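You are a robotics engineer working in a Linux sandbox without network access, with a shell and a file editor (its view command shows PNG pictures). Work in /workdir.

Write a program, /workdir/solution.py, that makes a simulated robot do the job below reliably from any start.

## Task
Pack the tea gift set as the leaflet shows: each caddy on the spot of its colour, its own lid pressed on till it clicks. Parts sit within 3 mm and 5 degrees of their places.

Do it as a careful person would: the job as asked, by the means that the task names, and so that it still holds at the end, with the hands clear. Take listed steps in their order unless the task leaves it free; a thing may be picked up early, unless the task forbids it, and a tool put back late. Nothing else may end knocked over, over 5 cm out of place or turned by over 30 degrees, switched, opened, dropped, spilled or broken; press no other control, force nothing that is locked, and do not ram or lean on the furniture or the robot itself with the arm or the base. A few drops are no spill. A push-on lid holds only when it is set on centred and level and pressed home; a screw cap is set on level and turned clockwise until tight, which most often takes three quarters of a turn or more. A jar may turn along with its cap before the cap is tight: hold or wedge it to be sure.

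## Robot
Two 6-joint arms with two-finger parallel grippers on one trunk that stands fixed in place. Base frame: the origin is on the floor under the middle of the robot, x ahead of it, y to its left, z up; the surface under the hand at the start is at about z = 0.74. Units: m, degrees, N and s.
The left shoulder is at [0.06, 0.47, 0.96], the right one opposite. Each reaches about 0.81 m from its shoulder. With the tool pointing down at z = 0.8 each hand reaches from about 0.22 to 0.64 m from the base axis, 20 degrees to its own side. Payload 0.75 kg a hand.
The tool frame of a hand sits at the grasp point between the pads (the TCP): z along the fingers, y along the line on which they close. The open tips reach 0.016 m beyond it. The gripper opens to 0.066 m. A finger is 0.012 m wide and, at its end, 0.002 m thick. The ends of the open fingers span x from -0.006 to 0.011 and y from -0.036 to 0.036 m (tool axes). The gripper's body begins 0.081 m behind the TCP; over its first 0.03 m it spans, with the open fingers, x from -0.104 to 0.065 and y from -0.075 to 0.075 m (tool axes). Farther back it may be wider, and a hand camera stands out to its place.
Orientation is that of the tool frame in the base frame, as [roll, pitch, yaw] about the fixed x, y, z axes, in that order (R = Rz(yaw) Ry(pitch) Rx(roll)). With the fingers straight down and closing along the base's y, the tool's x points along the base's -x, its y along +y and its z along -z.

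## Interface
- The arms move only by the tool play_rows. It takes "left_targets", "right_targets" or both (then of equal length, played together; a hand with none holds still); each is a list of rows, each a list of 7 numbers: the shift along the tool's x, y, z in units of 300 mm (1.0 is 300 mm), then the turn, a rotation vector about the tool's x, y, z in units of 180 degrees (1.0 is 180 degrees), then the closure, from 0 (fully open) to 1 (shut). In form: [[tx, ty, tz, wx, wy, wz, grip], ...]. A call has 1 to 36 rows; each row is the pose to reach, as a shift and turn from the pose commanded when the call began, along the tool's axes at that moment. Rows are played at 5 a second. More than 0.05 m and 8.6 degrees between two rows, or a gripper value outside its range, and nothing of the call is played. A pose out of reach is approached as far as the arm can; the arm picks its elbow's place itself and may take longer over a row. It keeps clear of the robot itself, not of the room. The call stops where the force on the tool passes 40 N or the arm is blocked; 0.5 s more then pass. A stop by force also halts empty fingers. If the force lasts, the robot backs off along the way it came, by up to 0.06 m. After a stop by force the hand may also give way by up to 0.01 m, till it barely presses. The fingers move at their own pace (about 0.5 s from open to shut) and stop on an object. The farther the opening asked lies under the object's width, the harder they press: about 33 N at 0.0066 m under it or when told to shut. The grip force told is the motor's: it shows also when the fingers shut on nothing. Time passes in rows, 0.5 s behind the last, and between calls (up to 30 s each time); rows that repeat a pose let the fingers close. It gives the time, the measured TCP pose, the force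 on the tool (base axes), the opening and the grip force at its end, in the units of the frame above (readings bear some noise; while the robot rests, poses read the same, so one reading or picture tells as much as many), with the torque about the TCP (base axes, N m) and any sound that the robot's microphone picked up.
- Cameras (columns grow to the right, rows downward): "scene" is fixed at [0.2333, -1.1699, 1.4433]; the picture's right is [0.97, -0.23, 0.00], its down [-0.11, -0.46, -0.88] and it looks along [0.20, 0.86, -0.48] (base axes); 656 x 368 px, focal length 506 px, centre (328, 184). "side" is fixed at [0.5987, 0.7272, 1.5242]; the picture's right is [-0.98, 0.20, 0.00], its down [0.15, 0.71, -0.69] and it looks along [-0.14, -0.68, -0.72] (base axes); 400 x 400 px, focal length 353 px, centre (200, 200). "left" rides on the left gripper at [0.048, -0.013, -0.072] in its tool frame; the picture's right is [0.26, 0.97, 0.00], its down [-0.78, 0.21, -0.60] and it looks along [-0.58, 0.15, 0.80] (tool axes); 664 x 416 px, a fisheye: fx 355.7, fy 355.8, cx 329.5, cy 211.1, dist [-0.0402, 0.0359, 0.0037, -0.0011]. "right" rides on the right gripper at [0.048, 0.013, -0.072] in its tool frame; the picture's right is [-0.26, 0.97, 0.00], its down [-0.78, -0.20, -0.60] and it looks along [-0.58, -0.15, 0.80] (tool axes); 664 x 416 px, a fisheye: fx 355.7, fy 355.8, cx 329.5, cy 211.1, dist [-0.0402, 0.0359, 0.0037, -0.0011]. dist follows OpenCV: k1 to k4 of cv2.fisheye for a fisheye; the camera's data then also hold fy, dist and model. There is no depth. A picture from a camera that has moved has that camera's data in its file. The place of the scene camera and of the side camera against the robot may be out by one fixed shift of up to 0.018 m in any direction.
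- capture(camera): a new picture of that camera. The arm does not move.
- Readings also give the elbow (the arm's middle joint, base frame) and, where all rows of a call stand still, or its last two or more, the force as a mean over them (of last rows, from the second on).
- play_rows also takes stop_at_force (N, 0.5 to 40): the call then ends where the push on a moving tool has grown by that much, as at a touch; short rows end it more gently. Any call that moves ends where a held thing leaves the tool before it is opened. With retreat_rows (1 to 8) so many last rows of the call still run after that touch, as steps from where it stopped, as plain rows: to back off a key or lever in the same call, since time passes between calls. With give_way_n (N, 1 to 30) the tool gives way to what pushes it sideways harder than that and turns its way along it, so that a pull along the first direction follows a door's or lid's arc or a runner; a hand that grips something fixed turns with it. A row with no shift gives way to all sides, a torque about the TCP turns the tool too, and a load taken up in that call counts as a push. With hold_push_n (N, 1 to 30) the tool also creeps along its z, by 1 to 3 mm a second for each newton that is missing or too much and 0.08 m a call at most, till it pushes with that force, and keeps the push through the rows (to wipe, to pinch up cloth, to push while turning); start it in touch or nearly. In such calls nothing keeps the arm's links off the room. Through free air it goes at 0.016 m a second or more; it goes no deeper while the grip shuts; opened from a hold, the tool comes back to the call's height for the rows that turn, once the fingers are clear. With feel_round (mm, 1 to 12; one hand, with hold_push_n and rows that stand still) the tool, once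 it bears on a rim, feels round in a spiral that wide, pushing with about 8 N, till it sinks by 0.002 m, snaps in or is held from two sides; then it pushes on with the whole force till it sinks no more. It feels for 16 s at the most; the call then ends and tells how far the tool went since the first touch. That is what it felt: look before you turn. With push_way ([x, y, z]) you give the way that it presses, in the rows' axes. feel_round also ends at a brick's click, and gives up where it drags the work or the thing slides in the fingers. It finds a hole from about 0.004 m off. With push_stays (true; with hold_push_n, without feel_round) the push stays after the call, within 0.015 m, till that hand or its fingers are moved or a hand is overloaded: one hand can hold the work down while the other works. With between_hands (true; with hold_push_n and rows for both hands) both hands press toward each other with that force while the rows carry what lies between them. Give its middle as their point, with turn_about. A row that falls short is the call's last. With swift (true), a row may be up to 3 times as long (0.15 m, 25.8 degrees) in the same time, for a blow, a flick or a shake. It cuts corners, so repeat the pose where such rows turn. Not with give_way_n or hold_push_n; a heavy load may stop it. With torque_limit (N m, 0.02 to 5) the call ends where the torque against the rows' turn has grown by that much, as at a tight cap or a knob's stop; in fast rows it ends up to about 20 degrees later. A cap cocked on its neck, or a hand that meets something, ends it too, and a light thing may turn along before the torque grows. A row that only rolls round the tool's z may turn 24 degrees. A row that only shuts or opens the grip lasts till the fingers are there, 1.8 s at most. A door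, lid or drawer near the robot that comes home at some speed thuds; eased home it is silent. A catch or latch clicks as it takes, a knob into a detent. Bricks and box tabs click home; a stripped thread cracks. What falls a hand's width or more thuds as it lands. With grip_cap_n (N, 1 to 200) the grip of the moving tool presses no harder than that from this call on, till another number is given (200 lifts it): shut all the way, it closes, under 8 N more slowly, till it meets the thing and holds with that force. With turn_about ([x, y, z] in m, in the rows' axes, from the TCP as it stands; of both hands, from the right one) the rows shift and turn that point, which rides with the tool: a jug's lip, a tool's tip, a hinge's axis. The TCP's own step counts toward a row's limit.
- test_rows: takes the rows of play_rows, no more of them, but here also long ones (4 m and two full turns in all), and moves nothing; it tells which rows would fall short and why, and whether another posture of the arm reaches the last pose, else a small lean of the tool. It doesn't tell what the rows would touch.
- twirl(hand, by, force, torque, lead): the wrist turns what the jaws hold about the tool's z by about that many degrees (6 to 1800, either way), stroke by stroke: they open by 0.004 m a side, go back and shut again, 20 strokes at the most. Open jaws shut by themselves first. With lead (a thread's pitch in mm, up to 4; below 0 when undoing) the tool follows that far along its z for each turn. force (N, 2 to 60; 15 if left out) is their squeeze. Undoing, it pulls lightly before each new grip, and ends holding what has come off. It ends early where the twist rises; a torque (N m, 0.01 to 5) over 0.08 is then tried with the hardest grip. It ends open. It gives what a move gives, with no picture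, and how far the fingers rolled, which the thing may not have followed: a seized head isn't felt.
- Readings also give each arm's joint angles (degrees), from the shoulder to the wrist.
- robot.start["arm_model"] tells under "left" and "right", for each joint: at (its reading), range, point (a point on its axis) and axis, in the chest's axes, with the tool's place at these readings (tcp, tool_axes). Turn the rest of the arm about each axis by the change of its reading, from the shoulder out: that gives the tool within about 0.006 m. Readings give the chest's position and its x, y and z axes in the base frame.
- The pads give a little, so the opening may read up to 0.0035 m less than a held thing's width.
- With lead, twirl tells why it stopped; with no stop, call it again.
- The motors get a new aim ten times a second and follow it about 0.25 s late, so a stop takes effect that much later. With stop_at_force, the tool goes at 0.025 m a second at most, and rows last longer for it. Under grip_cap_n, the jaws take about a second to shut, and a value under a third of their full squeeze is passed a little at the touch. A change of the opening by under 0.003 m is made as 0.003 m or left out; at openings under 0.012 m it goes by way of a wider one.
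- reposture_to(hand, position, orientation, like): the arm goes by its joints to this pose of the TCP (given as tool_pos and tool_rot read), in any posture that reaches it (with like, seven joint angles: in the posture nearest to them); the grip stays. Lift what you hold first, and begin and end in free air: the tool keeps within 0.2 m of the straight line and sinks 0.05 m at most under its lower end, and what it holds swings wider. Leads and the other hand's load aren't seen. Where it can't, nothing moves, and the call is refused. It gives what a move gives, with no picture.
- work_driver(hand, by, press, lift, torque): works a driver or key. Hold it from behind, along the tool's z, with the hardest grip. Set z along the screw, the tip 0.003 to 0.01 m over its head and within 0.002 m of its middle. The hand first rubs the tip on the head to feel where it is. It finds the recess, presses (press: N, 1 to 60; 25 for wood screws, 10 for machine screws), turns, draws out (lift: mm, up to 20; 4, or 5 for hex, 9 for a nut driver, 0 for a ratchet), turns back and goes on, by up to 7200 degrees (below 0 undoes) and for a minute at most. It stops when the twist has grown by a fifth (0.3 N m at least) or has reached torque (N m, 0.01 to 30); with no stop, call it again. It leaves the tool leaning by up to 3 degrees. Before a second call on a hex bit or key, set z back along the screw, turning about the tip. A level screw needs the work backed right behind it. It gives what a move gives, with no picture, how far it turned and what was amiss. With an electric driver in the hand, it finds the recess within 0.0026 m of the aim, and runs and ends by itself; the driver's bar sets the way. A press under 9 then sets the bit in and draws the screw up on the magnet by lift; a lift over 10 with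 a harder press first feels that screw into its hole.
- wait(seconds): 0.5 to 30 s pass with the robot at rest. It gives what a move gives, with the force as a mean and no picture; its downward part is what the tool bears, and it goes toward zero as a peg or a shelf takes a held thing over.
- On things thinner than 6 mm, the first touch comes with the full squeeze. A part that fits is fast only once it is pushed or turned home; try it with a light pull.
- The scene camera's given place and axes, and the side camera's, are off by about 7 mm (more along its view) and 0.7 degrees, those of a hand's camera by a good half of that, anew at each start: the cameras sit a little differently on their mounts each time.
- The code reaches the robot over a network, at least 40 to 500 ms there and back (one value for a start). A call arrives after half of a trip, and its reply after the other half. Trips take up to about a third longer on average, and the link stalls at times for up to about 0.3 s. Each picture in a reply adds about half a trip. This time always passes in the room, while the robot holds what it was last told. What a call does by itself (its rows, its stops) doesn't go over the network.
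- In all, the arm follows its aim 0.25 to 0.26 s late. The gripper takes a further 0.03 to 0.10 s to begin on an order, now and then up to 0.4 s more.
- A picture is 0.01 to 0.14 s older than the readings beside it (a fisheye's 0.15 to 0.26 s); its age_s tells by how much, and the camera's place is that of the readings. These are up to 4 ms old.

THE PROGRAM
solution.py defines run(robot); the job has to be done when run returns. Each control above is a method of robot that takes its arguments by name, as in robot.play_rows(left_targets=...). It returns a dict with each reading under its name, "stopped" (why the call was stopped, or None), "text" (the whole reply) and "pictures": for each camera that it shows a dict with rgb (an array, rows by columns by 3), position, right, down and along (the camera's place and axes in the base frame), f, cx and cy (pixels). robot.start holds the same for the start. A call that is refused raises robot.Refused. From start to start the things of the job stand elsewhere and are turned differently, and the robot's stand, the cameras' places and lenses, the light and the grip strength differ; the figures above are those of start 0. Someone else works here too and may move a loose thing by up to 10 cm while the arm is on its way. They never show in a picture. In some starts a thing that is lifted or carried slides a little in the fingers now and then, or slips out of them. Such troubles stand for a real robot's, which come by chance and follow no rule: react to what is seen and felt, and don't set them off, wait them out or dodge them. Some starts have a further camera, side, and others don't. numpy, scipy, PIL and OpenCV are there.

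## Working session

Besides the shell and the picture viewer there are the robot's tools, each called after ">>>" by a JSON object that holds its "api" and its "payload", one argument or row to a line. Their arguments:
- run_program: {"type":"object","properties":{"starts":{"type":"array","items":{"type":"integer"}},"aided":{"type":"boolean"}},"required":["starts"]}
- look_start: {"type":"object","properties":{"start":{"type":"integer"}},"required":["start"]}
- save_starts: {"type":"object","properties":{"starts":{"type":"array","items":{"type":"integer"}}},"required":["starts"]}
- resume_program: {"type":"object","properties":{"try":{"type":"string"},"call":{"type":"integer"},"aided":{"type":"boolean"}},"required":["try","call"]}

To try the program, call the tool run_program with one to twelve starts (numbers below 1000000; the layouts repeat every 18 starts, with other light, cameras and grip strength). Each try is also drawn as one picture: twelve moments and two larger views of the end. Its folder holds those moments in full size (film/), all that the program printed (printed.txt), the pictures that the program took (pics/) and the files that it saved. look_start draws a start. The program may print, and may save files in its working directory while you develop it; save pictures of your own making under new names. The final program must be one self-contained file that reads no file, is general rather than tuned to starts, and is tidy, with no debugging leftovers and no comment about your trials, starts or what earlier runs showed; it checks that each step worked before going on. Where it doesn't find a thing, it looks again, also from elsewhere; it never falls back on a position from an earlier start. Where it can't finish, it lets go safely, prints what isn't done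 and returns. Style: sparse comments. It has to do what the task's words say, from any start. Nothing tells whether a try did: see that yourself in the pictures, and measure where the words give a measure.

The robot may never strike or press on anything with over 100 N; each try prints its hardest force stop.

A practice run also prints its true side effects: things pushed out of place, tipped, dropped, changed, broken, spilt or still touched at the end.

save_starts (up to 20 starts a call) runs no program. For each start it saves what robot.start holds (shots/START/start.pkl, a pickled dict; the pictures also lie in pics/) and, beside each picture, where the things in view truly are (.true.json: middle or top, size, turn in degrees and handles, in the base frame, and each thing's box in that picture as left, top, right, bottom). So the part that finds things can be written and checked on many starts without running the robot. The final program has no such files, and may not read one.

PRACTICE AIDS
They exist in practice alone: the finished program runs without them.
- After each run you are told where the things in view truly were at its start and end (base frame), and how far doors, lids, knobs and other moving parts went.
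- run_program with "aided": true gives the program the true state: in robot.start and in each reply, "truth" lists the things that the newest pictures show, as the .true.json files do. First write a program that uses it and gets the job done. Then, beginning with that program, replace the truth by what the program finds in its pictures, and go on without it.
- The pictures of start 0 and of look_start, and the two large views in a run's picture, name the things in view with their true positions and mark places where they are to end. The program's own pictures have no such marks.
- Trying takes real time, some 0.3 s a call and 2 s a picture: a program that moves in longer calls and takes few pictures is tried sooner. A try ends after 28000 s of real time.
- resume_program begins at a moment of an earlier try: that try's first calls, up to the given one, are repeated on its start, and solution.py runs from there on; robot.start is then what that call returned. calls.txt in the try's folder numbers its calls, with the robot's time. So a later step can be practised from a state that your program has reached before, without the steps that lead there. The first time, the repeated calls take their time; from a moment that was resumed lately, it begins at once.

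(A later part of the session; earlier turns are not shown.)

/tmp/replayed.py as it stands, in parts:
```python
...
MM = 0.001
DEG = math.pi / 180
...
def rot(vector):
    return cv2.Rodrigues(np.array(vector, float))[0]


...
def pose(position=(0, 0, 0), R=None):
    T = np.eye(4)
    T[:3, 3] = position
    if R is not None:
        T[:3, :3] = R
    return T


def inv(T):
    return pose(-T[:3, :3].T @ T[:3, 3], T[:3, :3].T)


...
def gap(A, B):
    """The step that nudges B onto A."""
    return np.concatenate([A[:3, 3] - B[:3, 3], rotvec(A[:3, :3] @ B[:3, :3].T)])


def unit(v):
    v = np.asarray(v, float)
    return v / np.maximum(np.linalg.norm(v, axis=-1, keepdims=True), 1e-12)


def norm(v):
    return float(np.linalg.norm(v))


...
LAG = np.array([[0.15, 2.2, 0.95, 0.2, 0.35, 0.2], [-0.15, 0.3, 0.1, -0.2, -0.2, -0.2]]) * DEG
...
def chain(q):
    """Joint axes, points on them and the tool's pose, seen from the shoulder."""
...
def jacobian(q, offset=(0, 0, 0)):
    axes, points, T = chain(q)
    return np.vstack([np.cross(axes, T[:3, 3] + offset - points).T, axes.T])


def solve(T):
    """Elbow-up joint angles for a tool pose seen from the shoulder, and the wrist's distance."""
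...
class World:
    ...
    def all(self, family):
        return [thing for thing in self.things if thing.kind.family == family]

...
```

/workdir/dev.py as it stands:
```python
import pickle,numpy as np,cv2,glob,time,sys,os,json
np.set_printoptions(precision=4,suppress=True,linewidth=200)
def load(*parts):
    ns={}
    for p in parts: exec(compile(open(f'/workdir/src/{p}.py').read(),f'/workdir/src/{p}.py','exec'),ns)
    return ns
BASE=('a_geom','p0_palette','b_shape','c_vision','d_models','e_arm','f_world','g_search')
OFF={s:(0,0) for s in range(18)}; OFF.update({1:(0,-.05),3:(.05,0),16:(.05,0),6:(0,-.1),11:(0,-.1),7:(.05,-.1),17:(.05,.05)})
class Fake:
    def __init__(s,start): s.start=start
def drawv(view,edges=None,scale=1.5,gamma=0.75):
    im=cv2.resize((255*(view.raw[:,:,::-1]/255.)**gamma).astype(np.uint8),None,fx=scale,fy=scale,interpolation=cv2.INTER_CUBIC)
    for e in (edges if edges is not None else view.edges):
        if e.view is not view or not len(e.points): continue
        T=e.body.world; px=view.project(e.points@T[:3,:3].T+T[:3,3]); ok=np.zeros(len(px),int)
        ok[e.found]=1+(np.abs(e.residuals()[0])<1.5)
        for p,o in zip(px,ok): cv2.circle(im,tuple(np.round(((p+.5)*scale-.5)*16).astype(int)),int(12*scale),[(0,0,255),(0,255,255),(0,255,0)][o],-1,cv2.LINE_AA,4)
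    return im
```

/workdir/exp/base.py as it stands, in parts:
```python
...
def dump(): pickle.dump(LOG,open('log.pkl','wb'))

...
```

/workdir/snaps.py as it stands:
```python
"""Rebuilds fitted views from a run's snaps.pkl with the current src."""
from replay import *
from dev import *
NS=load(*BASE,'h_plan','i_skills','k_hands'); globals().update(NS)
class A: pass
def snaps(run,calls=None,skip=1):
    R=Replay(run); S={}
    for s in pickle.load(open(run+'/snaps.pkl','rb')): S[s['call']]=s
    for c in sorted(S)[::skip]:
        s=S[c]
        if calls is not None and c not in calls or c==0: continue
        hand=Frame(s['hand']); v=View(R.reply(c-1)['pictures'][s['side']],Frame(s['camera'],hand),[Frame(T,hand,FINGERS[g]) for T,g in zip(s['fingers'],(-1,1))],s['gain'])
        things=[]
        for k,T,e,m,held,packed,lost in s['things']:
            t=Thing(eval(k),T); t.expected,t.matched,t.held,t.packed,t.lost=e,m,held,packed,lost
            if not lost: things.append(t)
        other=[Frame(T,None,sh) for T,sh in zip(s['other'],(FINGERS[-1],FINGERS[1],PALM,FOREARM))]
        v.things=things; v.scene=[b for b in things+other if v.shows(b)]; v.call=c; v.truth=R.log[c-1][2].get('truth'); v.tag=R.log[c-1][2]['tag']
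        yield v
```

```bash
cd /workdir && export OMP_NUM_THREADS=1; cat > t37.py <<'EOF'
from snaps import *
np.set_printoptions(precision=2,suppress=True,linewidth=220)
start,log=pickle.load(open('runs/021_start53/calls.pkl','rb'))
print(log[213][2]['text'])
for i in list(range(210,221))+list(range(320,331)):
    n,k,rep=log[i]
    if n=='capture': continue
    side='left' if 'left_targets' in k else 'right'; sg=1 if side=='left' else -1
    R = Rotation.from_euler("xyz", rep[side + "_tool_rot"], degrees=True).as_matrix()
    q,span=solve(pose(np.array(rep[side+'_tool_pos'])-[.06,.47*sg,.96],R)); j=np.array(rep[side+'_joint angles'])
    print(i+1,q/DEG,j,round(span*1e3,1))
EOF
python t37.py
```

```text
time: 498.6
left_tool_pos: [0.5635, 0.0946, 0.8284]
left_tool_rot: [178.4, 20.8, 178.0]
left_ft_force: [-6.1, 5.5, 0.6]
left_mean force: [-6.1, 5.25, 0.1]
left_moment: [-0.02, -0.1, -0.05]
left_width: 0.0021
left_finger_force: 22.7
left_joint angles: [41.2, 55.8, 0.0, 46.6, -16.0, 63.2, 44.9]
left_elbow: [0.2718, 0.2849, 1.0788]
right_tool_pos: [0.5848, -0.0253, 0.8744]
right_tool_rot: [-178.2, 45.9, -96.7]
right_ft_force: [-4.7, -3.2, 0.5]
right_mean force: [-4.84, -2.67, 1.02]
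right_moment: [-0.02, 0.05, 0.03]
right_width: 0.0658
right_finger_force: 0.1
right_joint angles: [31.1, 59.9, 0.0, 38.7, 41.5, 55.6, -67.7]
right_elbow: [0.3081, -0.3199, 1.0589]
left joints allow a turn about the tool's z of: [220.0, -130.0]
chest position: [0.0, -0.0001, 0.9601]
chest axes: [[1.0, 0.0, 0.0], [0.0, 1.0, 0.0], [0.0, 0.0, 1.0]]
212 [-41.06  55.46  47.48  16.02  62.98 -45.41] [ 41.   55.6   0.   47.4 -16.   63.   45.3] 576.0
213 [-41.2   55.68  47.08  16.    63.03 -45.4 ] [ 41.2  55.8   0.   46.9 -16.   63.1  45.3] 576.7
214 [-41.19  55.72  46.67  16.01  63.13 -44.94] [ 41.2  55.8   0.   46.6 -16.   63.2  44.9] 577.3
215 [-41.2   55.65  46.    16.01  63.66 -44.86] [ 41.2  55.8   0.   45.8 -16.   63.8  44.7] 578.4
216 [-41.21  56.02  46.22  16.01  63.74 -45.28] [ 41.2  56.    0.   46.2 -16.   63.7  45.2] 578.0
217 [-41.19  56.03  44.42  15.9   64.31 -44.98] [ 41.2  56.1   0.   44.4 -15.8  64.3  44.9] 580.8
218 [-41.17  55.86  44.85  15.98  63.96 -44.97] [ 41.2  56.    0.   44.6 -15.9  64.1  44.9] 580.2
220 [-41.18  55.89  46.18  16.01  63.34 -45.04] [ 41.2  56.    0.   46.  -16.   63.4  45. ] 578.1
321 [ 38.99  63.98  42.09   8.    27.06 -10.41] [ 39.   64.    0.   42.    8.   27.1 -10.5] 584.2
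322 [ 38.91  63.89  42.48   8.19  27.89 -10.65] [ 38.9  64.1   0.   42.2   8.1  28.1 -10.6] 583.7
324 [ 38.78  64.52  42.3    9.    27.1  -11.63] [ 38.8  64.6   0.   42.2   8.8  27.2 -11.5] 583.9
325 [ 38.8   64.47  41.67   8.14  28.13 -10.59] [ 38.8  64.6   0.   41.5   8.1  28.2 -10.6] 584.8
326 [ 38.82  64.49  41.89   8.3   27.28 -10.87] [ 38.8  64.6   0.   41.7   8.4  27.3 -11. ] 584.5
327 [ 38.82  64.51  41.89   8.3   27.27 -10.88] [ 38.8  64.6   0.   41.7   8.4  27.4 -11. ] 584.5
328 [ 38.81  64.53  41.87   8.33  27.27 -10.91] [ 38.8  64.6   0.   41.7   8.4  27.4 -11. ] 584.5
329 [ 38.81  64.55  41.87   8.33  27.25 -10.91] [ 38.8  64.7   0.   41.7   8.4  27.4 -11. ] 584.5
330 [ 38.79  64.58  41.81   8.35  27.28 -10.95] [ 38.8  64.7   0.   41.7   8.4  27.4 -11. ] 584.6
331 [ 38.77  64.61  41.79   8.48  27.28 -11.21] [ 38.8  64.7   0.   41.7   8.4  27.4 -11.2] 584.6
```

```bash
cd /workdir && export OMP_NUM_THREADS=1; cat > cmds.py <<'EOF'
from snaps import *
np.set_printoptions(precision=2,suppress=True,linewidth=220)
def moves(run):
    start,log=pickle.load(open(run+'/calls.pkl','rb')); cmd={}; out=[]; last={}
    for i,(n,k,rep) in enumerate(log):
        if n=='reposture_to':
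            side=k['hand']; sg=1 if side=='left' else -1
            cmd[side]=pose(np.array(k['position'])-[.06,.47*sg,.96],Rotation.from_euler('xyz',k['orientation'],degrees=True).as_matrix())
        if n!='play_rows': continue
        side='left' if 'left_targets' in k else 'right'; sg=1 if side=='left' else -1
        if rep['stopped'] or side not in cmd: cmd.pop(side,None); continue
        rows=[cmd[side]@pose(np.array(r[:3])*.3,rot(np.array(r[3:6])*np.pi)) for r in k[side+'_targets']]
        prev=solve(cmd[side])[0]; cmd[side]=rows[-1]
        R = Rotation.from_euler("xyz", rep[side + "_tool_rot"], degrees=True).as_matrix()
        q,span=solve(pose(np.array(rep[side+'_tool_pos'])-[.06,.47*sg,.96],R))
        out.append(dict(run=run,i=i+1,side=side,prev=prev/DEG,rows=np.array([solve(r)[0] for r in rows])/DEG,q=q/DEG,q0=last.get(side,q)/DEG,tag=rep['tag'],text=rep['text'],t=rep['time'],dt=rep['time']-log[i-1][2].get('time',0))); last[side]=q
    return out
if __name__=='__main__':
    M=[m for r in sorted(glob.glob('runs/019*')+glob.glob('runs/02[01]*')) if os.path.exists(r+'/calls.pkl') for m in moves(r)]
    pickle.dump(M,open('/tmp/moves.pkl','wb')); print(len(M))
    import matplotlib; matplotlib.use('Agg'); import matplotlib.pyplot as P
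EOF
python cmds.py; cat > t38.py <<'EOF'
from cmds import *
M=pickle.load(open('/tmp/moves.pkl','rb'))
for m in M:
    if m['run'].endswith('021_start53') and (208<=m['i']<=221 or 320<=m['i']<=331 or 164<=m['i']<=189): print(m['i'],m['side'][0],len(m['rows']),f"{m['dt']:.1f}",'cmd',m['rows'][-1][[1,2,4]],'dcmd',(m['rows'][-1]-m['prev'])[[1,2,4]],'dq',(m['q']-m['q0'])[[1,2,4]],'lag',(m['q']-m['rows'][-1]))
EOF
python t38.py
```

```text
4500
164 r 25 5.9 cmd [46.77 47.7  59.73] dcmd [ 67.53 -71.94 -19.58] dq [ 67.26 -71.55 -19.  ] lag [-0.34  0.59  0.5  -0.32  0.47 -0.25]
166 l 3 412.9 cmd [56.56 45.7  53.53] dcmd [-4.13  7.61 -5.65] dq [-2.41  7.27 -5.66] lag [ 0.06  2.5  -0.27 -0.82  0.54  0.6 ]
167 l 3 1.3 cmd [57.46 45.45 54.24] dcmd [ 0.9  -0.25  0.7 ] dq [0.1  0.24 0.39] lag [-0.02  1.7   0.22 -0.05  0.22 -0.21]
168 l 3 1.3 cmd [57.56 45.69 53.34] dcmd [ 0.1   0.24 -0.9 ] dq [-0.09  0.1  -0.42] lag [ 0.04  1.51  0.09 -0.19  0.7   0.13]
169 l 3 1.2 cmd [57.46 45.79 53.17] dcmd [-0.09  0.1  -0.17] dq [-0.08  0.35 -0.81] lag [-0.01  1.52  0.34 -0.57  0.06  0.03]
170 l 3 1.3 cmd [57.38 46.14 53.46] dcmd [-0.08  0.35  0.29] dq [0.04 0.03 0.29] lag [-0.    1.64  0.02 -0.7   0.06  0.54]
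171 l 3 1.3 cmd [57.42 46.17 53.04] dcmd [ 0.04  0.03 -0.42] dq [-0.    0.02 -0.17] lag [ 0.01  1.59  0.   -0.15  0.31  0.18]
172 l 3 1.3 cmd [57.41 46.19 53.22] dcmd [-0.    0.02  0.17] dq [-0.07  0.36  0.01] lag [ 0.01  1.53  0.35 -0.05  0.14  0.02]
174 l 3 422.8 cmd [58.63 45.12 54.02] dcmd [ 1.22 -1.07  0.81] dq [ 0.02 -0.01  0.12] lag [-0.18  0.33  1.41  0.26 -0.55 -0.65]
175 l 3 1.2 cmd [58.81 44.87 54.27] dcmd [ 0.17 -0.25  0.25] dq [ 0.06 -0.07  0.14] lag [-0.24  0.21  1.58  0.45 -0.65 -0.87]
176 l 3 1.3 cmd [58.95 44.62 54.48] dcmd [ 0.14 -0.25  0.21] dq [ 0.1  -0.63  0.76] lag [-0.21  0.18  1.2  -0.07 -0.1   0.1 ]
177 l 3 1.3 cmd [59.03 44.37 53.82] dcmd [ 0.08 -0.25 -0.67] dq [ 0.19 -0.55 -0.74] lag [-0.05  0.29  0.9  -0.27 -0.18 -0.08]
178 l 3 1.2 cmd [57.98 44.78 54.4 ] dcmd [-1.05  0.41  0.59] dq [ 0.   -0.75  1.17] lag [-0.08  1.34 -0.26 -0.39  0.41  0.08]
179 l 3 1.3 cmd [57.93 45.28 53.92] dcmd [-0.04  0.5  -0.49] dq [ 0.04 -0.1  -0.27] lag [-0.06  1.43 -0.85 -1.07  0.63  0.73]
180 l 3 1.2 cmd [56.86 45.53 53.67] dcmd [-1.07  0.25 -0.25] dq [-0.03  0.25 -0.22] lag [-0.06  2.46 -0.86 -0.71  0.66  0.59]
182 l 3 432.7 cmd [57.97 45.69 53.53] dcmd [ 1.1   0.16 -0.14] dq [-0.05  1.16 -0.76] lag [-0.08  1.32  0.14 -0.31  0.04 -0.22]
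183 l 3 1.2 cmd [57.97 44.41 54.09] dcmd [-0.   -1.28  0.56] dq [ 0.08 -1.25  0.78] lag [-0.09  1.4   0.17 -0.    0.26 -0.26]
184 l 3 1.3 cmd [57.97 45.54 53.71] dcmd [ 0.    1.13 -0.38] dq [-0.1  0.9 -0.3] lag [-0.08  1.3  -0.06 -0.13  0.34 -0.14]
185 l 3 1.3 cmd [57.91 45.26 53.49] dcmd [-0.06 -0.29 -0.22] dq [-0.08 -0.48  0.18] lag [-0.06  1.28 -0.26 -0.65  0.74  0.54]
186 l 3 1.2 cmd [59.05 45.42 53.51] dcmd [1.14 0.17 0.02] dq [ 0.79 -0.03 -0.53] lag [-0.08  0.93 -0.45 -0.03  0.19  0.01]
187 l 3 1.3 cmd [56.77 45.56 53.93] dcmd [-2.27  0.14  0.42] dq [-0.59  0.51  0.32] lag [-0.06  2.61 -0.08 -0.15  0.09 -0.3 ]
188 l 3 1.2 cmd [56.74 44.62 53.82] dcmd [-0.03 -0.94 -0.11] dq [-0.13 -0.25  0.02] lag [-0.08  2.52  0.61 -0.34  0.21  0.01]
208 l 5 1.7 cmd [32.96 88.13 42.54] dcmd [-5.07 -0.47  3.55] dq [-3.47 -0.89  4.29] lag [0.01 1.9  0.7  0.02 0.28 0.05]
209 l 33 7.5 cmd [55.24 44.32 64.52] dcmd [ 22.28 -43.81  21.98] dq [ 20.39 -43.42  21.49] lag [-0.11  0.    1.09 -0.25 -0.21  0.12]
210 r 27 6.3 cmd [59.08 38.46 55.15] dcmd [ 79.85 -81.28 -24.25] dq [ 80.03 -81.04 -23.8 ] lag [-0.13  0.8   0.32 -0.34  0.62  0.35]
212 l 3 496.1 cmd [55.58 45.85 63.56] dcmd [ 0.34  1.54 -0.95] dq [ 0.22  2.07 -1.33] lag [ 0.27 -0.12  1.63 -0.22 -0.58 -0.22]
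213 l 3 1.3 cmd [55.74 45.06 63.61] dcmd [ 0.16 -0.8   0.05] dq [ 0.22 -0.41  0.05] lag [ 0.18 -0.06  2.02 -0.14 -0.58 -0.2 ]
214 l 3 1.2 cmd [55.79 44.81 63.8 ] dcmd [ 0.04 -0.25  0.19] dq [ 0.04 -0.41  0.1 ] lag [ 0.02 -0.06  1.86 -0.14 -0.67  0.11]
215 l 3 1.2 cmd [54.66 44.56 63.94] dcmd [-1.13 -0.25  0.14] dq [-0.08 -0.66  0.53] lag [ 0.01  0.99  1.45 -0.13 -0.28  0.14]
216 l 3 1.3 cmd [55.8  45.43 63.85] dcmd [ 1.15  0.87 -0.09] dq [0.37 0.22 0.09] lag [ 0.    0.21  0.79 -0.13 -0.11 -0.16]
217 l 3 1.3 cmd [53.45 44.6  63.68] dcmd [-2.35 -0.83 -0.17] dq [ 0.01 -1.8   0.57] lag [ 0.02  2.57 -0.18 -0.24  0.63  0.16]
218 l 3 1.2 cmd [53.31 45.48 63.43] dcmd [-0.15  0.88 -0.25] dq [-0.17  0.43 -0.36] lag [ 0.04  2.55 -0.63 -0.25  0.53  0.08]
220 l 3 505.6 cmd [55.79 45.6  63.24] dcmd [ 2.49  0.12 -0.19] dq [ 0.03  1.33 -0.61] lag [0.   0.1  0.58 0.09 0.1  0.04]
321 r 5 712.6 cmd [63.42 41.24 27.11] dcmd [ 3.28 -1.49 -2.68] dq [ 2.78 -0.5  -3.35] lag [ 0.05  0.56  0.86 -0.52 -0.05  0.57]
322 r 3 1.3 cmd [62.52 42.46 27.69] dcmd [-0.91  1.23  0.58] dq [-0.09  0.38  0.84] lag [ 0.2   1.38  0.01 -0.47  0.21  0.58]
324 r 3 716.2 cmd [63.93 42.19 26.37] dcmd [ 1.41 -0.27 -1.32] dq [ 0.63 -0.18 -0.79] lag [ 0.16  0.59  0.11 -0.03  0.73  0.15]
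325 r 3 1.2 cmd [63.04 41.81 27.12] dcmd [-0.89 -0.38  0.75] dq [-0.05 -0.63  1.02] lag [ 0.07  1.43 -0.14  0.02  1.    0.1 ]
326 r 3 1.3 cmd [63.03 42.71 26.37] dcmd [-0.02  0.9  -0.75] dq [ 0.02  0.22 -0.84] lag [ 0.21  1.46 -0.82 -0.73  0.91  0.9 ]
327 r 3 1.2 cmd [63.03 42.71 26.37] dcmd [ 0. -0.  0.] dq [ 0.02 -0.   -0.02] lag [ 0.21  1.48 -0.82 -0.72  0.9   0.89]
328 r 3 1.3 cmd [63.03 42.71 26.37] dcmd [ 0. -0.  0.] dq [ 0.02 -0.01 -0.  ] lag [ 0.19  1.5  -0.84 -0.7   0.89  0.86]
329 r 3 1.2 cmd [63.03 42.71 26.37] dcmd [-0.  0. -0.] dq [ 0.02 -0.   -0.02] lag [ 0.19  1.52 -0.84 -0.7   0.88  0.86]
330 r 3 1.3 cmd [63.03 42.71 26.37] dcmd [-0.  0. -0.] dq [ 0.03 -0.07  0.04] lag [ 0.17  1.55 -0.91 -0.67  0.91  0.83]
331 r 3 1.4 cmd [63.03 42.71 26.37] dcmd [ 0. -0.  0.] dq [ 0.03 -0.01 -0.  ] lag [ 0.16  1.58 -0.92 -0.55  0.91  0.57]Traceback (most recent call last):
  File "/workdir/cmds.py", line 21, in <module>
    import matplotlib; matplotlib.use('Agg'); import matplotlib.pyplot as P
    ^^^^^^^^^^^^^^^^^
ModuleNotFoundError: No module named 'matplotlib'
```

```bash
cd /workdir && which gcc cc g++ clang tcc; python -c "import numba" ; cat > t39.py <<'EOF'
from cmds import *
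M=pickle.load(open('/tmp/moves.pkl','rb'))
F=[m for m in M if not set(m['tag'])&{'press','rest','jaws'} and 'travel' in m['tag'] or 'park' in m['tag'] or 'vantage' in m['tag']]
for name,S in (('long',F),('small',[m for m in M if 'settle' in m['tag'] and ('line_up' in m['tag'] or 'pick' in m['tag']) and len(m['rows'])<=4])):
  print(name)
  for lo,hi in ((25,42),(42,48),(48,55),(55,65),(65,80),(80,130)):
    G=[m for m in S if lo<=m['q'][2]<hi]
    if len(G)<8: continue
    L=np.array([m['q']-m['rows'][-1] for m in G])
    print(lo,hi,len(G),*[f'j{j+1} {np.percentile(L[:,j],[3,25,75,97])}' for j in (1,2,4)],'corr35',np.corrcoef(L[:,2],L[:,4])[0,1].round(2),'corr23',np.corrcoef(L[:,2],L[:,1])[0,1].round(2))
EOF
python t39.py
```

```text
long
25 42 216 j2 [-0.07  0.3   0.78  2.11] j3 [-0.46  0.33  1.13  1.81] j5 [-0.66 -0.19  0.38  0.91] corr35 -0.83 corr23 -0.64
42 48 156 j2 [0.01 0.33 0.81 2.3 ] j3 [-0.29  0.35  1.04  1.72] j5 [-0.51 -0.15  0.38  0.94] corr35 -0.72 corr23 -0.55
48 55 145 j2 [0.09 0.3  0.67 2.13] j3 [-0.1   0.43  1.05  1.55] j5 [-0.47 -0.18  0.31  0.69] corr35 -0.59 corr23 -0.7
55 65 81 j2 [0.04 0.32 0.74 2.24] j3 [-0.23  0.19  0.98  1.52] j5 [-0.49 -0.09  0.25  0.72] corr35 -0.49 corr23 -0.63
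65 80 157 j2 [0.12 0.35 1.72 2.2 ] j3 [-0.19  0.14  0.83  1.2 ] j5 [-0.44 -0.18  0.26  0.56] corr35 -0.38 corr23 -0.6
80 130 619 j2 [0.   0.4  1.06 1.92] j3 [-0.23 -0.02  0.33  1.01] j5 [-0.49 -0.19  0.18  0.54] corr35 -0.24 corr23 -0.55
small
25 42 267 j2 [0.07 0.6  2.21 2.86] j3 [-0.83  0.07  0.92  1.64] j5 [-0.63 -0.19  0.37  0.89] corr35 -0.85 corr23 -0.52
42 48 196 j2 [0.08 0.63 2.05 2.87] j3 [-0.56 -0.    0.83  1.64] j5 [-0.58 -0.17  0.42  0.77] corr35 -0.83 corr23 -0.47
48 55 162 j2 [0.2  0.58 1.81 2.73] j3 [-0.22  0.3   0.85  1.61] j5 [-0.63 -0.16  0.28  0.71] corr35 -0.71 corr23 -0.36
55 65 88 j2 [0.11 0.42 1.44 2.48] j3 [-0.39  0.2   0.69  1.38] j5 [-0.46 -0.12  0.31  0.67] corr35 -0.53 corr23 -0.41
65 80 72 j2 [0.28 0.42 1.35 2.21] j3 [-0.37  0.18  0.74  1.12] j5 [-0.37 -0.03  0.28  0.64] corr35 -0.44 corr23 -0.23
80 130 168 j2 [0.07 0.23 0.85 1.69] j3 [-0.14  0.25  0.72  1.07] j5 [-0.38 -0.05  0.35  0.66] corr35 -0.15 corr23 -0.3which: no gcc in (/usr/local/sbin:/usr/local/bin:/usr/sbin:/usr/bin:/sbin:/bin)
which: no cc in (/usr/local/sbin:/usr/local/bin:/usr/sbin:/usr/bin:/sbin:/bin)
which: no g++ in (/usr/local/sbin:/usr/local/bin:/usr/sbin:/usr/bin:/sbin:/bin)
which: no clang in (/usr/local/sbin:/usr/local/bin:/usr/sbin:/usr/bin:/sbin:/bin)
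which: no tcc in (/usr/local/sbin:/usr/local/bin:/usr/sbin:/usr/bin:/sbin:/bin)
Traceback (most recent call last):
  File "<string>", line 1, in <module>
    import numba
ModuleNotFoundError: No module named 'numba'
```

```bash
cd /workdir && cat > t40.py <<'EOF'
from cmds import *
M=pickle.load(open('/tmp/moves.pkl','rb'))
F=[m for m in M if ('travel' in m['tag'] or 'vantage' in m['tag']) and len(m['rows'])>10 and m['q'][2]<46]
print(len(F))
for m in F[:70]:
    r=m['rows']; d=r[-4]-r[-5]; d2=r[-5]-r[-7]
    print(m['run'][-2:],m['i'],m['q'][[1,2,4]].round(),'last',d[[1,2,4]],'before',d2[[1,2,4]],'lag',(m['q']-r[-1]))
EOF
python t40.py
```

```text
296
28 6 [52. 37. 80.] last [ 0.82 -0.78 -0.07] before [ 3.3  -3.14 -0.28] lag [-0.09 -0.07  1.82  0.19 -0.51 -0.01]
28 8 [49. 42. 77.] last [-0.06  0.11 -0.08] before [-0.17  0.36 -0.25] lag [ 0.14  1.76  0.93 -0.38  0.01  0.23]
28 14 [41. 42. 93.] last [-0.16 -0.21  0.79] before [-0.54 -0.71  2.62] lag [ 0.13  2.14  0.57 -0.18 -0.08  0.53]
28 18 [ 42.  41. 104.] last [ 0.56 -0.96  0.4 ] before [ 2.27 -3.9   1.63] lag [ 0.21  0.7   0.71 -0.08 -0.27 -0.1 ]
28 29 [51. 39. 82.] last [ 0.85 -0.58 -0.44] before [ 3.68 -2.54 -1.92] lag [ 0.12  1.08 -0.11 -0.24  0.34  0.15]
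28 31 [48. 45. 79.] last [-0.07  0.16 -0.08] before [-0.25  0.53 -0.28] lag [-0.14  1.91  0.85  0.12 -0.17 -0.18]
28 35 [48. 43. 78.] last [ 0.96 -1.86  1.69] before [ 3.39 -6.58  5.98] lag [-0.03  0.4   0.89  0.   -0.03  0.01]
28 41 [39. 46. 93.] last [ 1.28 -1.97  0.51] before [ 4.53 -6.96  1.79] lag [ 0.02  0.69  0.36 -0.21  0.06 -0.03]
28 60 [59. 38. 71.] last [ 0.94  0.   -0.9 ] before [ 2.19  0.01 -2.1 ] lag [-0.01  0.99 -0.64 -0.27  0.31  0.13]
28 115 [58. 39. 69.] last [ 0.91  0.   -0.88] before [ 2.15  0.01 -2.08] lag [-0.17  0.37  0.19  0.22  0.25 -0.25]
28 182 [58. 40. 69.] last [ 0.93  0.   -0.9 ] before [ 2.23  0.01 -2.15] lag [ 0.25  0.3   1.15 -0.03 -0.01  0.19]
28 197 [57. 37. 72.] last [ 1.16  0.   -0.  ] before [ 2.56 -0.43  0.25] lag [ 0.03  0.66  0.14 -0.32  0.44  0.15]
28 231 [55. 43. 62.] last [ 0.91  0.01 -0.92] before [ 2.43  0.02 -2.45] lag [-0.16  0.08  0.98  0.23  0.01 -0.12]
28 252 [60. 37. 48.] last [ 0.92  0.   -0.92] before [ 2.51  0.   -2.52] lag [-0.04  0.51  0.45 -0.29  0.88  0.26]
28 361 [55. 42. 64.] last [ 0.94  0.01 -0.95] before [ 2.94 -1.54 -1.48] lag [-0.08  0.65  0.14  0.38  1.09 -0.51]
28 382 [61. 34. 57.] last [ 1.36  0.01 -1.37] before [ 4.42 -2.72 -2.36] lag [-0.01  1.23 -0.6   0.31  1.14 -0.52]
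28 406 [61. 41. 35.] last [ 0.95  0.01 -0.86] before [ 2.21  0.01 -2.03] lag [ 0.08  0.45  0.66 -0.19  0.11  0.29]
28 468 [62. 40. 32.] last [ 0.92  0.01 -0.91] before [ 2.05  0.02 -2.02] lag [ 0.14  0.88  0.42 -0.51  0.66  0.82]
28 486 [62. 32. 59.] last [ 0.93  0.01 -0.94] before [ 2.12  0.75 -2.15] lag [ 0.04  1.73 -1.46 -0.07  1.63  0.32]
28 555 [47. 46. 59.] last [ 0.95  0.   -0.92] before [ 2.19  0.01 -2.13] lag [-0.06  0.02  1.64 -0.49 -0.54  0.12]
33 6 [52. 37. 78.] last [ 0.75 -0.66 -0.27] before [ 3.04 -2.65 -1.08] lag [-0.02  0.94  0.11  0.15  0.44 -0.43]
33 8 [49. 43. 74.] last [-0.08  0.17 -0.1 ] before [-0.26  0.53 -0.33] lag [ 0.03  2.3   0.1  -0.09  0.26  0.08]
33 12 [53. 35. 80.] last [ 1.02 -2.03  1.91] before [ 3.84 -7.64  7.18] lag [-0.06  0.59  0.69  0.07  0.01 -0.06]
33 29 [49. 41. 81.] last [ 0.78 -0.48 -0.52] before [ 3.41 -2.09 -2.25] lag [ 0.17  0.38  0.88 -0.1   0.14  0.12]
33 35 [48. 44. 77.] last [ 1.06 -2.05  1.88] before [ 3.99 -7.71  7.09] lag [ 0.12  0.37  0.97 -0.12 -0.07  0.12]
33 63 [ 44.  46. 105.] last [ 0.99 -1.72  0.75] before [ 2.78 -4.83  2.1 ] lag [-0.07  0.68  0.39 -0.34  0.09 -0.26]
33 78 [46. 34. 94.] last [ 0.25 -0.4  -0.03] before [ 0.79 -1.28 -0.09] lag [-0.1   0.46  0.82 -0.06  0.04  0.2 ]
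33 92 [60. 36. 71.] last [ 0.92  0.   -0.88] before [ 2.15  0.01 -2.07] lag [ 0.21 -0.1   1.48 -0.28 -0.57  0.08]
33 172 [60. 36. 70.] last [ 0.93  0.01 -0.9 ] before [ 2.22  0.02 -2.16] lag [-0.07  0.13  1.23  0.1  -0.16 -0.26]
33 198 [57. 40. 72.] last [ 0.92 -0.01 -0.91] before [ 2.31 -0.02 -2.28] lag [-0.16  0.05  1.51 -0.33 -0.3   0.13]
33 243 [61. 35. 56.] last [ 0.94 -0.   -0.91] before [ 2.27 -0.01 -2.22] lag [-0.11  0.51  1.11  0.23  0.28 -0.17]
33 265 [59. 34. 65.] last [ 0.92  0.01 -0.92] before [ 2.33  0.02 -2.35] lag [ 0.14  0.78  0.51 -0.14  0.34 -0.15]
33 364 [62. 36. 38.] last [ 0.91 -0.   -0.91] before [ 2.09 -0.01 -2.08] lag [-0.01  0.31  1.54 -0.21 -0.17  0.1 ]
33 412 [56. 39. 73.] last [ 0.89  0.01 -0.9 ] before [ 2.17 -0.04 -2.16] lag [ 0.06  0.58  0.51  0.04  0.01 -0.1 ]
33 444 [59. 37. 53.] last [ 0.94 -0.   -0.93] before [ 2.34 -0.   -2.34] lag [-0.07  0.8   0.38 -0.2   0.88  0.19]
33 492 [65. 39. 94.] last [ 1.36 -0.    0.  ] before [ 3.08 -0.87  1.5 ] lag [-0.13  1.07 -0.03  0.29 -0.03  0.19]
36 6 [53. 36. 80.] last [ 0.81 -0.74 -0.15] before [ 3.29 -3.01 -0.6 ] lag [-0.08  0.56  0.63  0.11  0.07 -0.01]
36 8 [50. 41. 77.] last [-0.1   0.19 -0.1 ] before [-0.32  0.62 -0.35] lag [ 0.08  2.23  0.21 -0.09  0.15  0.14]
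36 14 [40. 44. 91.] last [-0.16 -0.22  0.79] before [-0.52 -0.73  2.61] lag [ 0.01  1.86  0.88 -0.25 -0.3   0.2 ]
36 24 [41. 44. 95.] last [ 1.25 -1.88  0.3 ] before [ 2.8  -4.23  0.66] lag [-0.11  0.04  1.6   0.26 -0.48  0.05]
36 31 [51. 39. 85.] last [ 0.18 -0.34  0.27] before [ 0.58 -1.09  0.85] lag [-0.15  0.34  1.02  0.27 -0.2  -0.21]
36 35 [52. 37. 84.] last [ 1.05 -2.03  1.78] before [ 3.7  -7.2   6.31] lag [ 0.13  0.27  1.33 -0.13 -0.48  0.03]
36 45 [ 42.  39. 108.] last [ 1.37 -1.98  0.77] before [ 3.76 -5.44  2.1 ] lag [ 0.05  0.03  1.38 -0.13 -0.41 -0.23]
36 58 [60. 39. 70.] last [ 0.92 -0.   -0.84] before [ 2.1 -0.  -1.9] lag [ 0.14  0.35  0.79 -0.61  0.12  0.13]
36 95 [56. 43. 77.] last [ 0.94  0.   -0.93] before [ 2.57 -0.63 -2.01] lag [ 0.18  0.53  0.47  0.02  0.3  -0.19]
36 121 [58. 43. 65.] last [ 0.94 -0.   -0.86] before [ 2.18 -0.   -2.  ] lag [-0.17  0.51  0.73  0.28 -0.03 -0.12]
36 178 [56. 46. 99.] last [ 1.46 -0.    0.  ] before [ 2.42 -0.43  1.97] lag [-0.11  0.41  0.45 -0.46 -0.16  0.15]
36 223 [55. 46. 55.] last [ 0.96 -0.   -0.95] before [ 2.62 -0.   -2.61] lag [ 0.13  0.87  0.27 -0.29  0.72  0.26]
36 286 [54. 44. 62.] last [ 0.9   0.01 -0.91] before [ 2.98 -1.37 -1.86] lag [ 0.02  0.5   0.63 -0.24  0.5   0.22]
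36 315 [60. 34. 57.] last [ 0.92  0.01 -0.92] before [ 2.02  0.02 -2.04] lag [-0.07  0.58  0.5  -0.06  0.57  0.05]
36 393 [61. 42. 28.] last [ 0.91  0.   -0.89] before [ 2.18  0.01 -2.12] lag [ 0.12  0.68  0.59 -0.65  0.3   0.4 ]
36 410 [60. 35. 55.] last [ 0.9   0.01 -0.91] before [ 2.08  0.02 -2.11] lag [ 0.1   0.59 -0.02 -0.22  0.28  0.15]
36 503 [49. 42. 64.] last [ 0.93  0.   -0.9 ] before [ 2.17  0.   -2.11] lag [-0.03  0.04  2.26 -0.03 -0.57 -0.14]
37 6 [52. 41. 73.] last [ 0.69 -0.49 -0.41] before [ 2.59 -1.84 -1.56] lag [-0.15  0.27  1.32  0.49 -0.33 -0.31]
37 8 [50. 44. 71.] last [-0.03  0.05 -0.05] before [-0.09  0.16 -0.15] lag [ 0.02  1.86  1.   -0.14 -0.2  -0.12]
37 12 [51. 39. 71.] last [ 0.88 -1.82  1.64] before [ 4.12 -8.52  7.69] lag [-0.16  0.08  1.66  0.12 -0.68  0.21]
37 29 [49. 40. 90.] last [ 0.81 -0.62  0.02] before [ 3.51 -2.7   0.07] lag [ 0.14  0.19  1.51 -0.18 -0.22  0.19]
37 35 [49. 43. 86.] last [ 1.02 -1.93  1.78] before [ 3.42 -6.44  5.95] lag [ 0.11  0.03  1.74 -0.01 -0.77  0.19]
37 45 [ 41.  42. 107.] last [ 1.21 -1.94  0.46] before [ 4.27 -6.86  1.64] lag [ 0.07  0.18  1.16 -0.03 -0.47 -0.31]
37 90 [55. 45. 82.] last [ 0.96  0.   -0.96] before [ 2.79 -0.83 -2.28] lag [ 0.17  0.39  0.85 -0.22  0.24 -0.33]
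37 91 [56. 42. 55.] last [ 1.7  -1.76 -0.58] before [ 4.52 -4.69 -1.55] lag [0.02 0.72 0.68 0.08 0.   0.18]
37 115 [59. 36. 80.] last [ 0.9  0.  -0.9] before [ 2.73 -1.09 -1.57] lag [ 0.16  0.22  1.24  0.39  0.   -0.16]
37 116 [57. 42. 67.] last [ 1.89 -1.95 -0.33] before [ 5.17 -5.34 -0.89] lag [ 0.2   0.2   1.61  0.01 -0.11  0.52]
37 145 [60. 37. 67.] last [ 0.92  0.01 -0.85] before [ 2.18  0.02 -2.  ] lag [-0.05  0.61 -0.12 -0.36  0.43  0.42]
37 146 [59. 37. 82.] last [ 1.91 -1.99 -0.02] before [ 5.25 -5.47 -0.05] lag [-0.26  0.77  0.29 -0.42  0.55  0.4 ]
37 173 [57. 40. 56.] last [ 0.91  0.01 -0.92] before [ 2.13  0.02 -2.15] lag [0.14 0.33 1.02 0.18 0.3  0.01]
37 215 [58. 39. 57.] last [ 0.91  0.   -0.91] before [ 2.49  0.   -2.49] lag [ 0.    0.2   0.41 -0.13  0.5  -0.02]
37 266 [54. 39. 89.] last [1.32 0.   0.  ] before [ 2.54 -1.77  1.61] lag [-0.08  0.45  0.74  0.14  0.1  -0.04]
37 269 [62. 36. 36.] last [ 1.36 -1.39 -0.75] before [ 3.35 -3.42 -1.85] lag [ 0.13  0.79 -0.13 -0.56  1.    0.28]
37 271 [49. 46. 69.] last [-1.04  0.72  2.76] before [-3.63  2.48  9.57] lag [-0.22  2.19  0.25  0.14  0.17 -0.01]
```

```bash
cd /workdir && cat > t41.py <<'EOF'
from cmds import *
M=pickle.load(open('/tmp/moves.pkl','rb'))
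# estimate of the radial offset (mm) of each move: least squares over joint lags with friction by direction
def est(m):
    q=m['q']*DEG; d=m['q']-m['q0']; way=np.clip(d/0.15,-1,1)
    if len(m['rows'])>8: way=np.clip((m['rows'][-1]-m['rows'][-6])/0.8,-1,1)
    lag=(LAG.mean(0)+way*(LAG[1]-LAG[0])/2)/DEG; lag[1]*=max(.5,norm(chain(q)[1][3,:2])/.52)
    sd=np.hypot(0.12,(1-np.abs(way))*(LAG[0]-LAG[1])/DEG/3)*[1,1.5,1.3,1,1,1]
    J=jacobian(q); Ji=np.linalg.inv(J); w=unit(chain(q)[1][3]); v=Ji@np.r_[w*MM,0,0,0]/DEG
    r=m['q']-m['rows'][-1]-lag
    return (v*r/sd**2).sum()/(v*v/sd**2).sum(), 1/np.sqrt((v*v/sd**2).sum()), w
G=[m for m in M if m['q'][2]<52 and not set(m['tag'])&{'press','rest','jaws'} and not ('place' in m['tag'] and 'settle' in m['tag'] and 'line_up' not in m['tag'])]
for m in G: m['n'],m['sd'],m['w']=est(m)
n=np.array([m['n'] for m in G]); print(len(G),n.mean(),n.std(),np.mean([m['sd'] for m in G]),np.histogram(n,np.arange(-3,3.1,.5))[0])
P=[(a,b) for a,b in zip(G,G[1:]) if a['run']==b['run'] and a['side']==b['side'] and b['i']-a['i']<=2 and np.allclose(b['prev'],a['rows'][-1])]
X=[]
for a,b in P:
    g=gap(chain(b['rows'][-1]*DEG)[2],chain(b['prev']*DEG)[2]); wa,wb=chain(b['prev']*DEG)[1][3],chain(b['rows'][-1]*DEG)[1][3]
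    X.append((a['n'],b['n'],norm(g[:3])*1e3,(norm(wb)-norm(wa))*1e3,*(b['rows'][-1]-b['prev']),b['i']-a['i']))
X=np.array(X)
for lo,hi in ((0,1),(1,2),(2,4),(4,8),(8,15),(15,30),(30,100),(100,1000)):
    Y=X[(X[:,2]>=lo)&(X[:,2]<hi)]
    if len(Y)>8:
        A=Y[:,[0,3,5]]; c=np.linalg.lstsq(A,Y[:,1],rcond=None)[0]
        print(lo,hi,len(Y),'corr',np.corrcoef(Y[:,0],Y[:,1])[0,1].round(2),'dstd',(Y[:,1]-Y[:,0]).std().round(2),'coef prev,radial,dq2',c,'res',(Y[:,1]-A@c).std().round(2))
# quantisation
for g in (0.5,1,1.5,2,2.5,3,4,5):
    pr=[]
    for m in G:
        p=(chain(m['rows'][-1]*DEG)[2][:3,3]+[.06,.47*(1 if m['side']=='left' else -1),.96])*1e3; pr.append((np.round(p/g)*g-p)@m['w'])
    print('grid',g,np.corrcoef(pr,n)[0,1].round(2),end='; ')
print()
for r in sorted({m['run'] for m in G}):
    y=np.array([m['n'] for m in G if m['run']==r]); print(r,len(y),y.mean().round(2),y.std().round(2))
EOF
python t41.py
```

```text
1391 -0.012049686167643221 0.9340438518138017 0.2029535138090956 [  5  19  53 116 211 271 314 218 111  47  17   5]
0 1 62 corr 0.5 dstd 1.16 coef prev,radial,dq2 [ 0.41 -0.95 -0.79] res 0.84
1 2 72 corr 0.37 dstd 1.21 coef prev,radial,dq2 [ 0.29 -0.33 -1.05] res 0.93
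2 4 51 corr 0.24 dstd 1.3 coef prev,radial,dq2 [ 0.14  0.05 -1.07] res 0.86
4 8 60 corr 0.3 dstd 1.34 coef prev,radial,dq2 [ 0.4   0.38 -0.82] res 0.83
8 15 156 corr 0.15 dstd 1.38 coef prev,radial,dq2 [ 0.17  0.11 -0.42] res 1.01
15 30 202 corr 0.19 dstd 1.16 coef prev,radial,dq2 [ 0.21  0.05 -0.06] res 0.94
30 100 165 corr 0.23 dstd 1.03 coef prev,radial,dq2 [ 0.26  0.04 -0.04] res 0.81
100 1000 98 corr 0.11 dstd 1.02 coef prev,radial,dq2 [ 0.1   0.   -0.01] res 0.76
grid 0.5 -0.02; grid 1 0.02; grid 1.5 -0.03; grid 2 -0.0; grid 2.5 0.06; grid 3 0.05; grid 4 -0.04; grid 5 -0.04; 
runs/019_start28 112 -0.02 1.19
runs/019_start33 123 -0.44 0.88
runs/019_start36 96 -0.16 0.9
runs/020_start37 108 0.05 0.92
runs/020_start43 128 0.28 0.8
runs/020_start45 18 0.32 0.78
runs/021_start38 101 -0.03 0.78
runs/021_start41 40 -0.24 0.55
runs/021_start44 115 -0.15 0.75
runs/021_start47 108 0.27 0.94
runs/021_start49 90 -0.17 0.87
runs/021_start52 78 -0.0 0.69
runs/021_start53 134 0.08 1.09
runs/021_start63 140 0.08 1.01
```

```bash
cd /workdir && cat > t42.py <<'EOF'
from cmds import *
M=pickle.load(open('/tmp/moves.pkl','rb'))
G=[]
for m in M:
    r=m['rows']
    if len(r)<10 or not set(m['tag'])&{'travel','vantage','park'} or not np.allclose(r[-1],r[-3]): continue
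    d=r[-4]-r[-7]
    if np.all(np.abs(d)>[.6,1.5,2,1,1.5,1]): G.append((m,np.sign(d)))
print(len(G))
# per run/side/joint/direction means
R=[];Q=[]
for key in {(m['run'],m['side']) for m,_ in G}:
    S=[(m,w) for m,w in G if (m['run'],m['side'])==key]
    if len(S)<12: continue
    L=np.array([m['q']-m['rows'][-1] for m,_ in S]); W=np.array([w for _,w in S]); res=L.copy()
    reach=np.array([norm(chain(m['q']*DEG)[1][3,:2]) for m,_ in S])
    for j in range(6):
        A=np.column_stack([W[:,j]>0,W[:,j]<0]).astype(float)
        if j==1: A*=np.maximum(.5,reach/.52)[:,None]
        res[:,j]-=A@np.linalg.lstsq(A,L[:,j],rcond=None)[0]
    R+=list(res); Q+=[m['q'] for m,_ in S]
R=np.array(R);Q=np.array(Q); print(len(R),'joint res',R.std(0))
# ML: cov = Ji diag(sp,sr) Ji' + diag(sj)
from scipy.optimize import minimize
Ji=np.array([np.linalg.inv(jacobian(q*DEG)) for q in Q])
def nll(x):
    s=np.exp(x); C=Ji@np.diag(np.r_[[s[0]*MM]*2,s[1]*MM,[s[2]*DEG]*3]**2)@Ji.transpose(0,2,1)/DEG**2+np.diag(s[3:]**2)
    return .5*(np.einsum('ni,nij,nj->',R,np.linalg.inv(C),R)+np.linalg.slogdet(C)[1].sum())
x=minimize(nll,np.log([.8,.8,.1,.05,.1,.1,.1,.1,.1])); print('xy,z mm; rot deg; joints',np.exp(x.x))
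# mean lags by direction
L=np.array([m['q']-m['rows'][-1] for m,_ in G]); W=np.array([w for _,w in G])
for s in (-1,1): print(s,np.array([L[W[:,j]==s,j].mean() for j in range(6)]))
q3=np.array([m['q'][2] for m,_ in G]); f=np.array([m['q'][1]+m['q'][2] for m,_ in G])
for s in (-1,1):
    for lo,hi in ((60,95),(95,110),(110,125),(125,160)):
        k=(W[:,2]==s)&(f>=lo)&(f<hi); print('j3',s,lo,k.sum(),L[k,2].mean().round(2) if k.any() else '',end=' | ')
    print()
EOF
python t42.py
```

```text
283
147 joint res [0.13 0.2  0.3  0.16 0.23 0.22]
xy,z mm; rot deg; joints [0.61 0.52 0.1  0.05 0.11 0.05 0.09 0.12 0.09]
-1 [0.11 1.28 0.89 0.2  0.21 0.17]
1 [-0.13  0.37  0.07 -0.18 -0.24 -0.16]
j3 -1 60 24 0.96 | j3 -1 95 40 0.86 | j3 -1 110 21 0.89 | j3 -1 125 2 0.59 | 
j3 1 60 7 0.11 | j3 1 95 134 0.09 | j3 1 110 34 0.04 | j3 1 125 21 -0.0 | 
```

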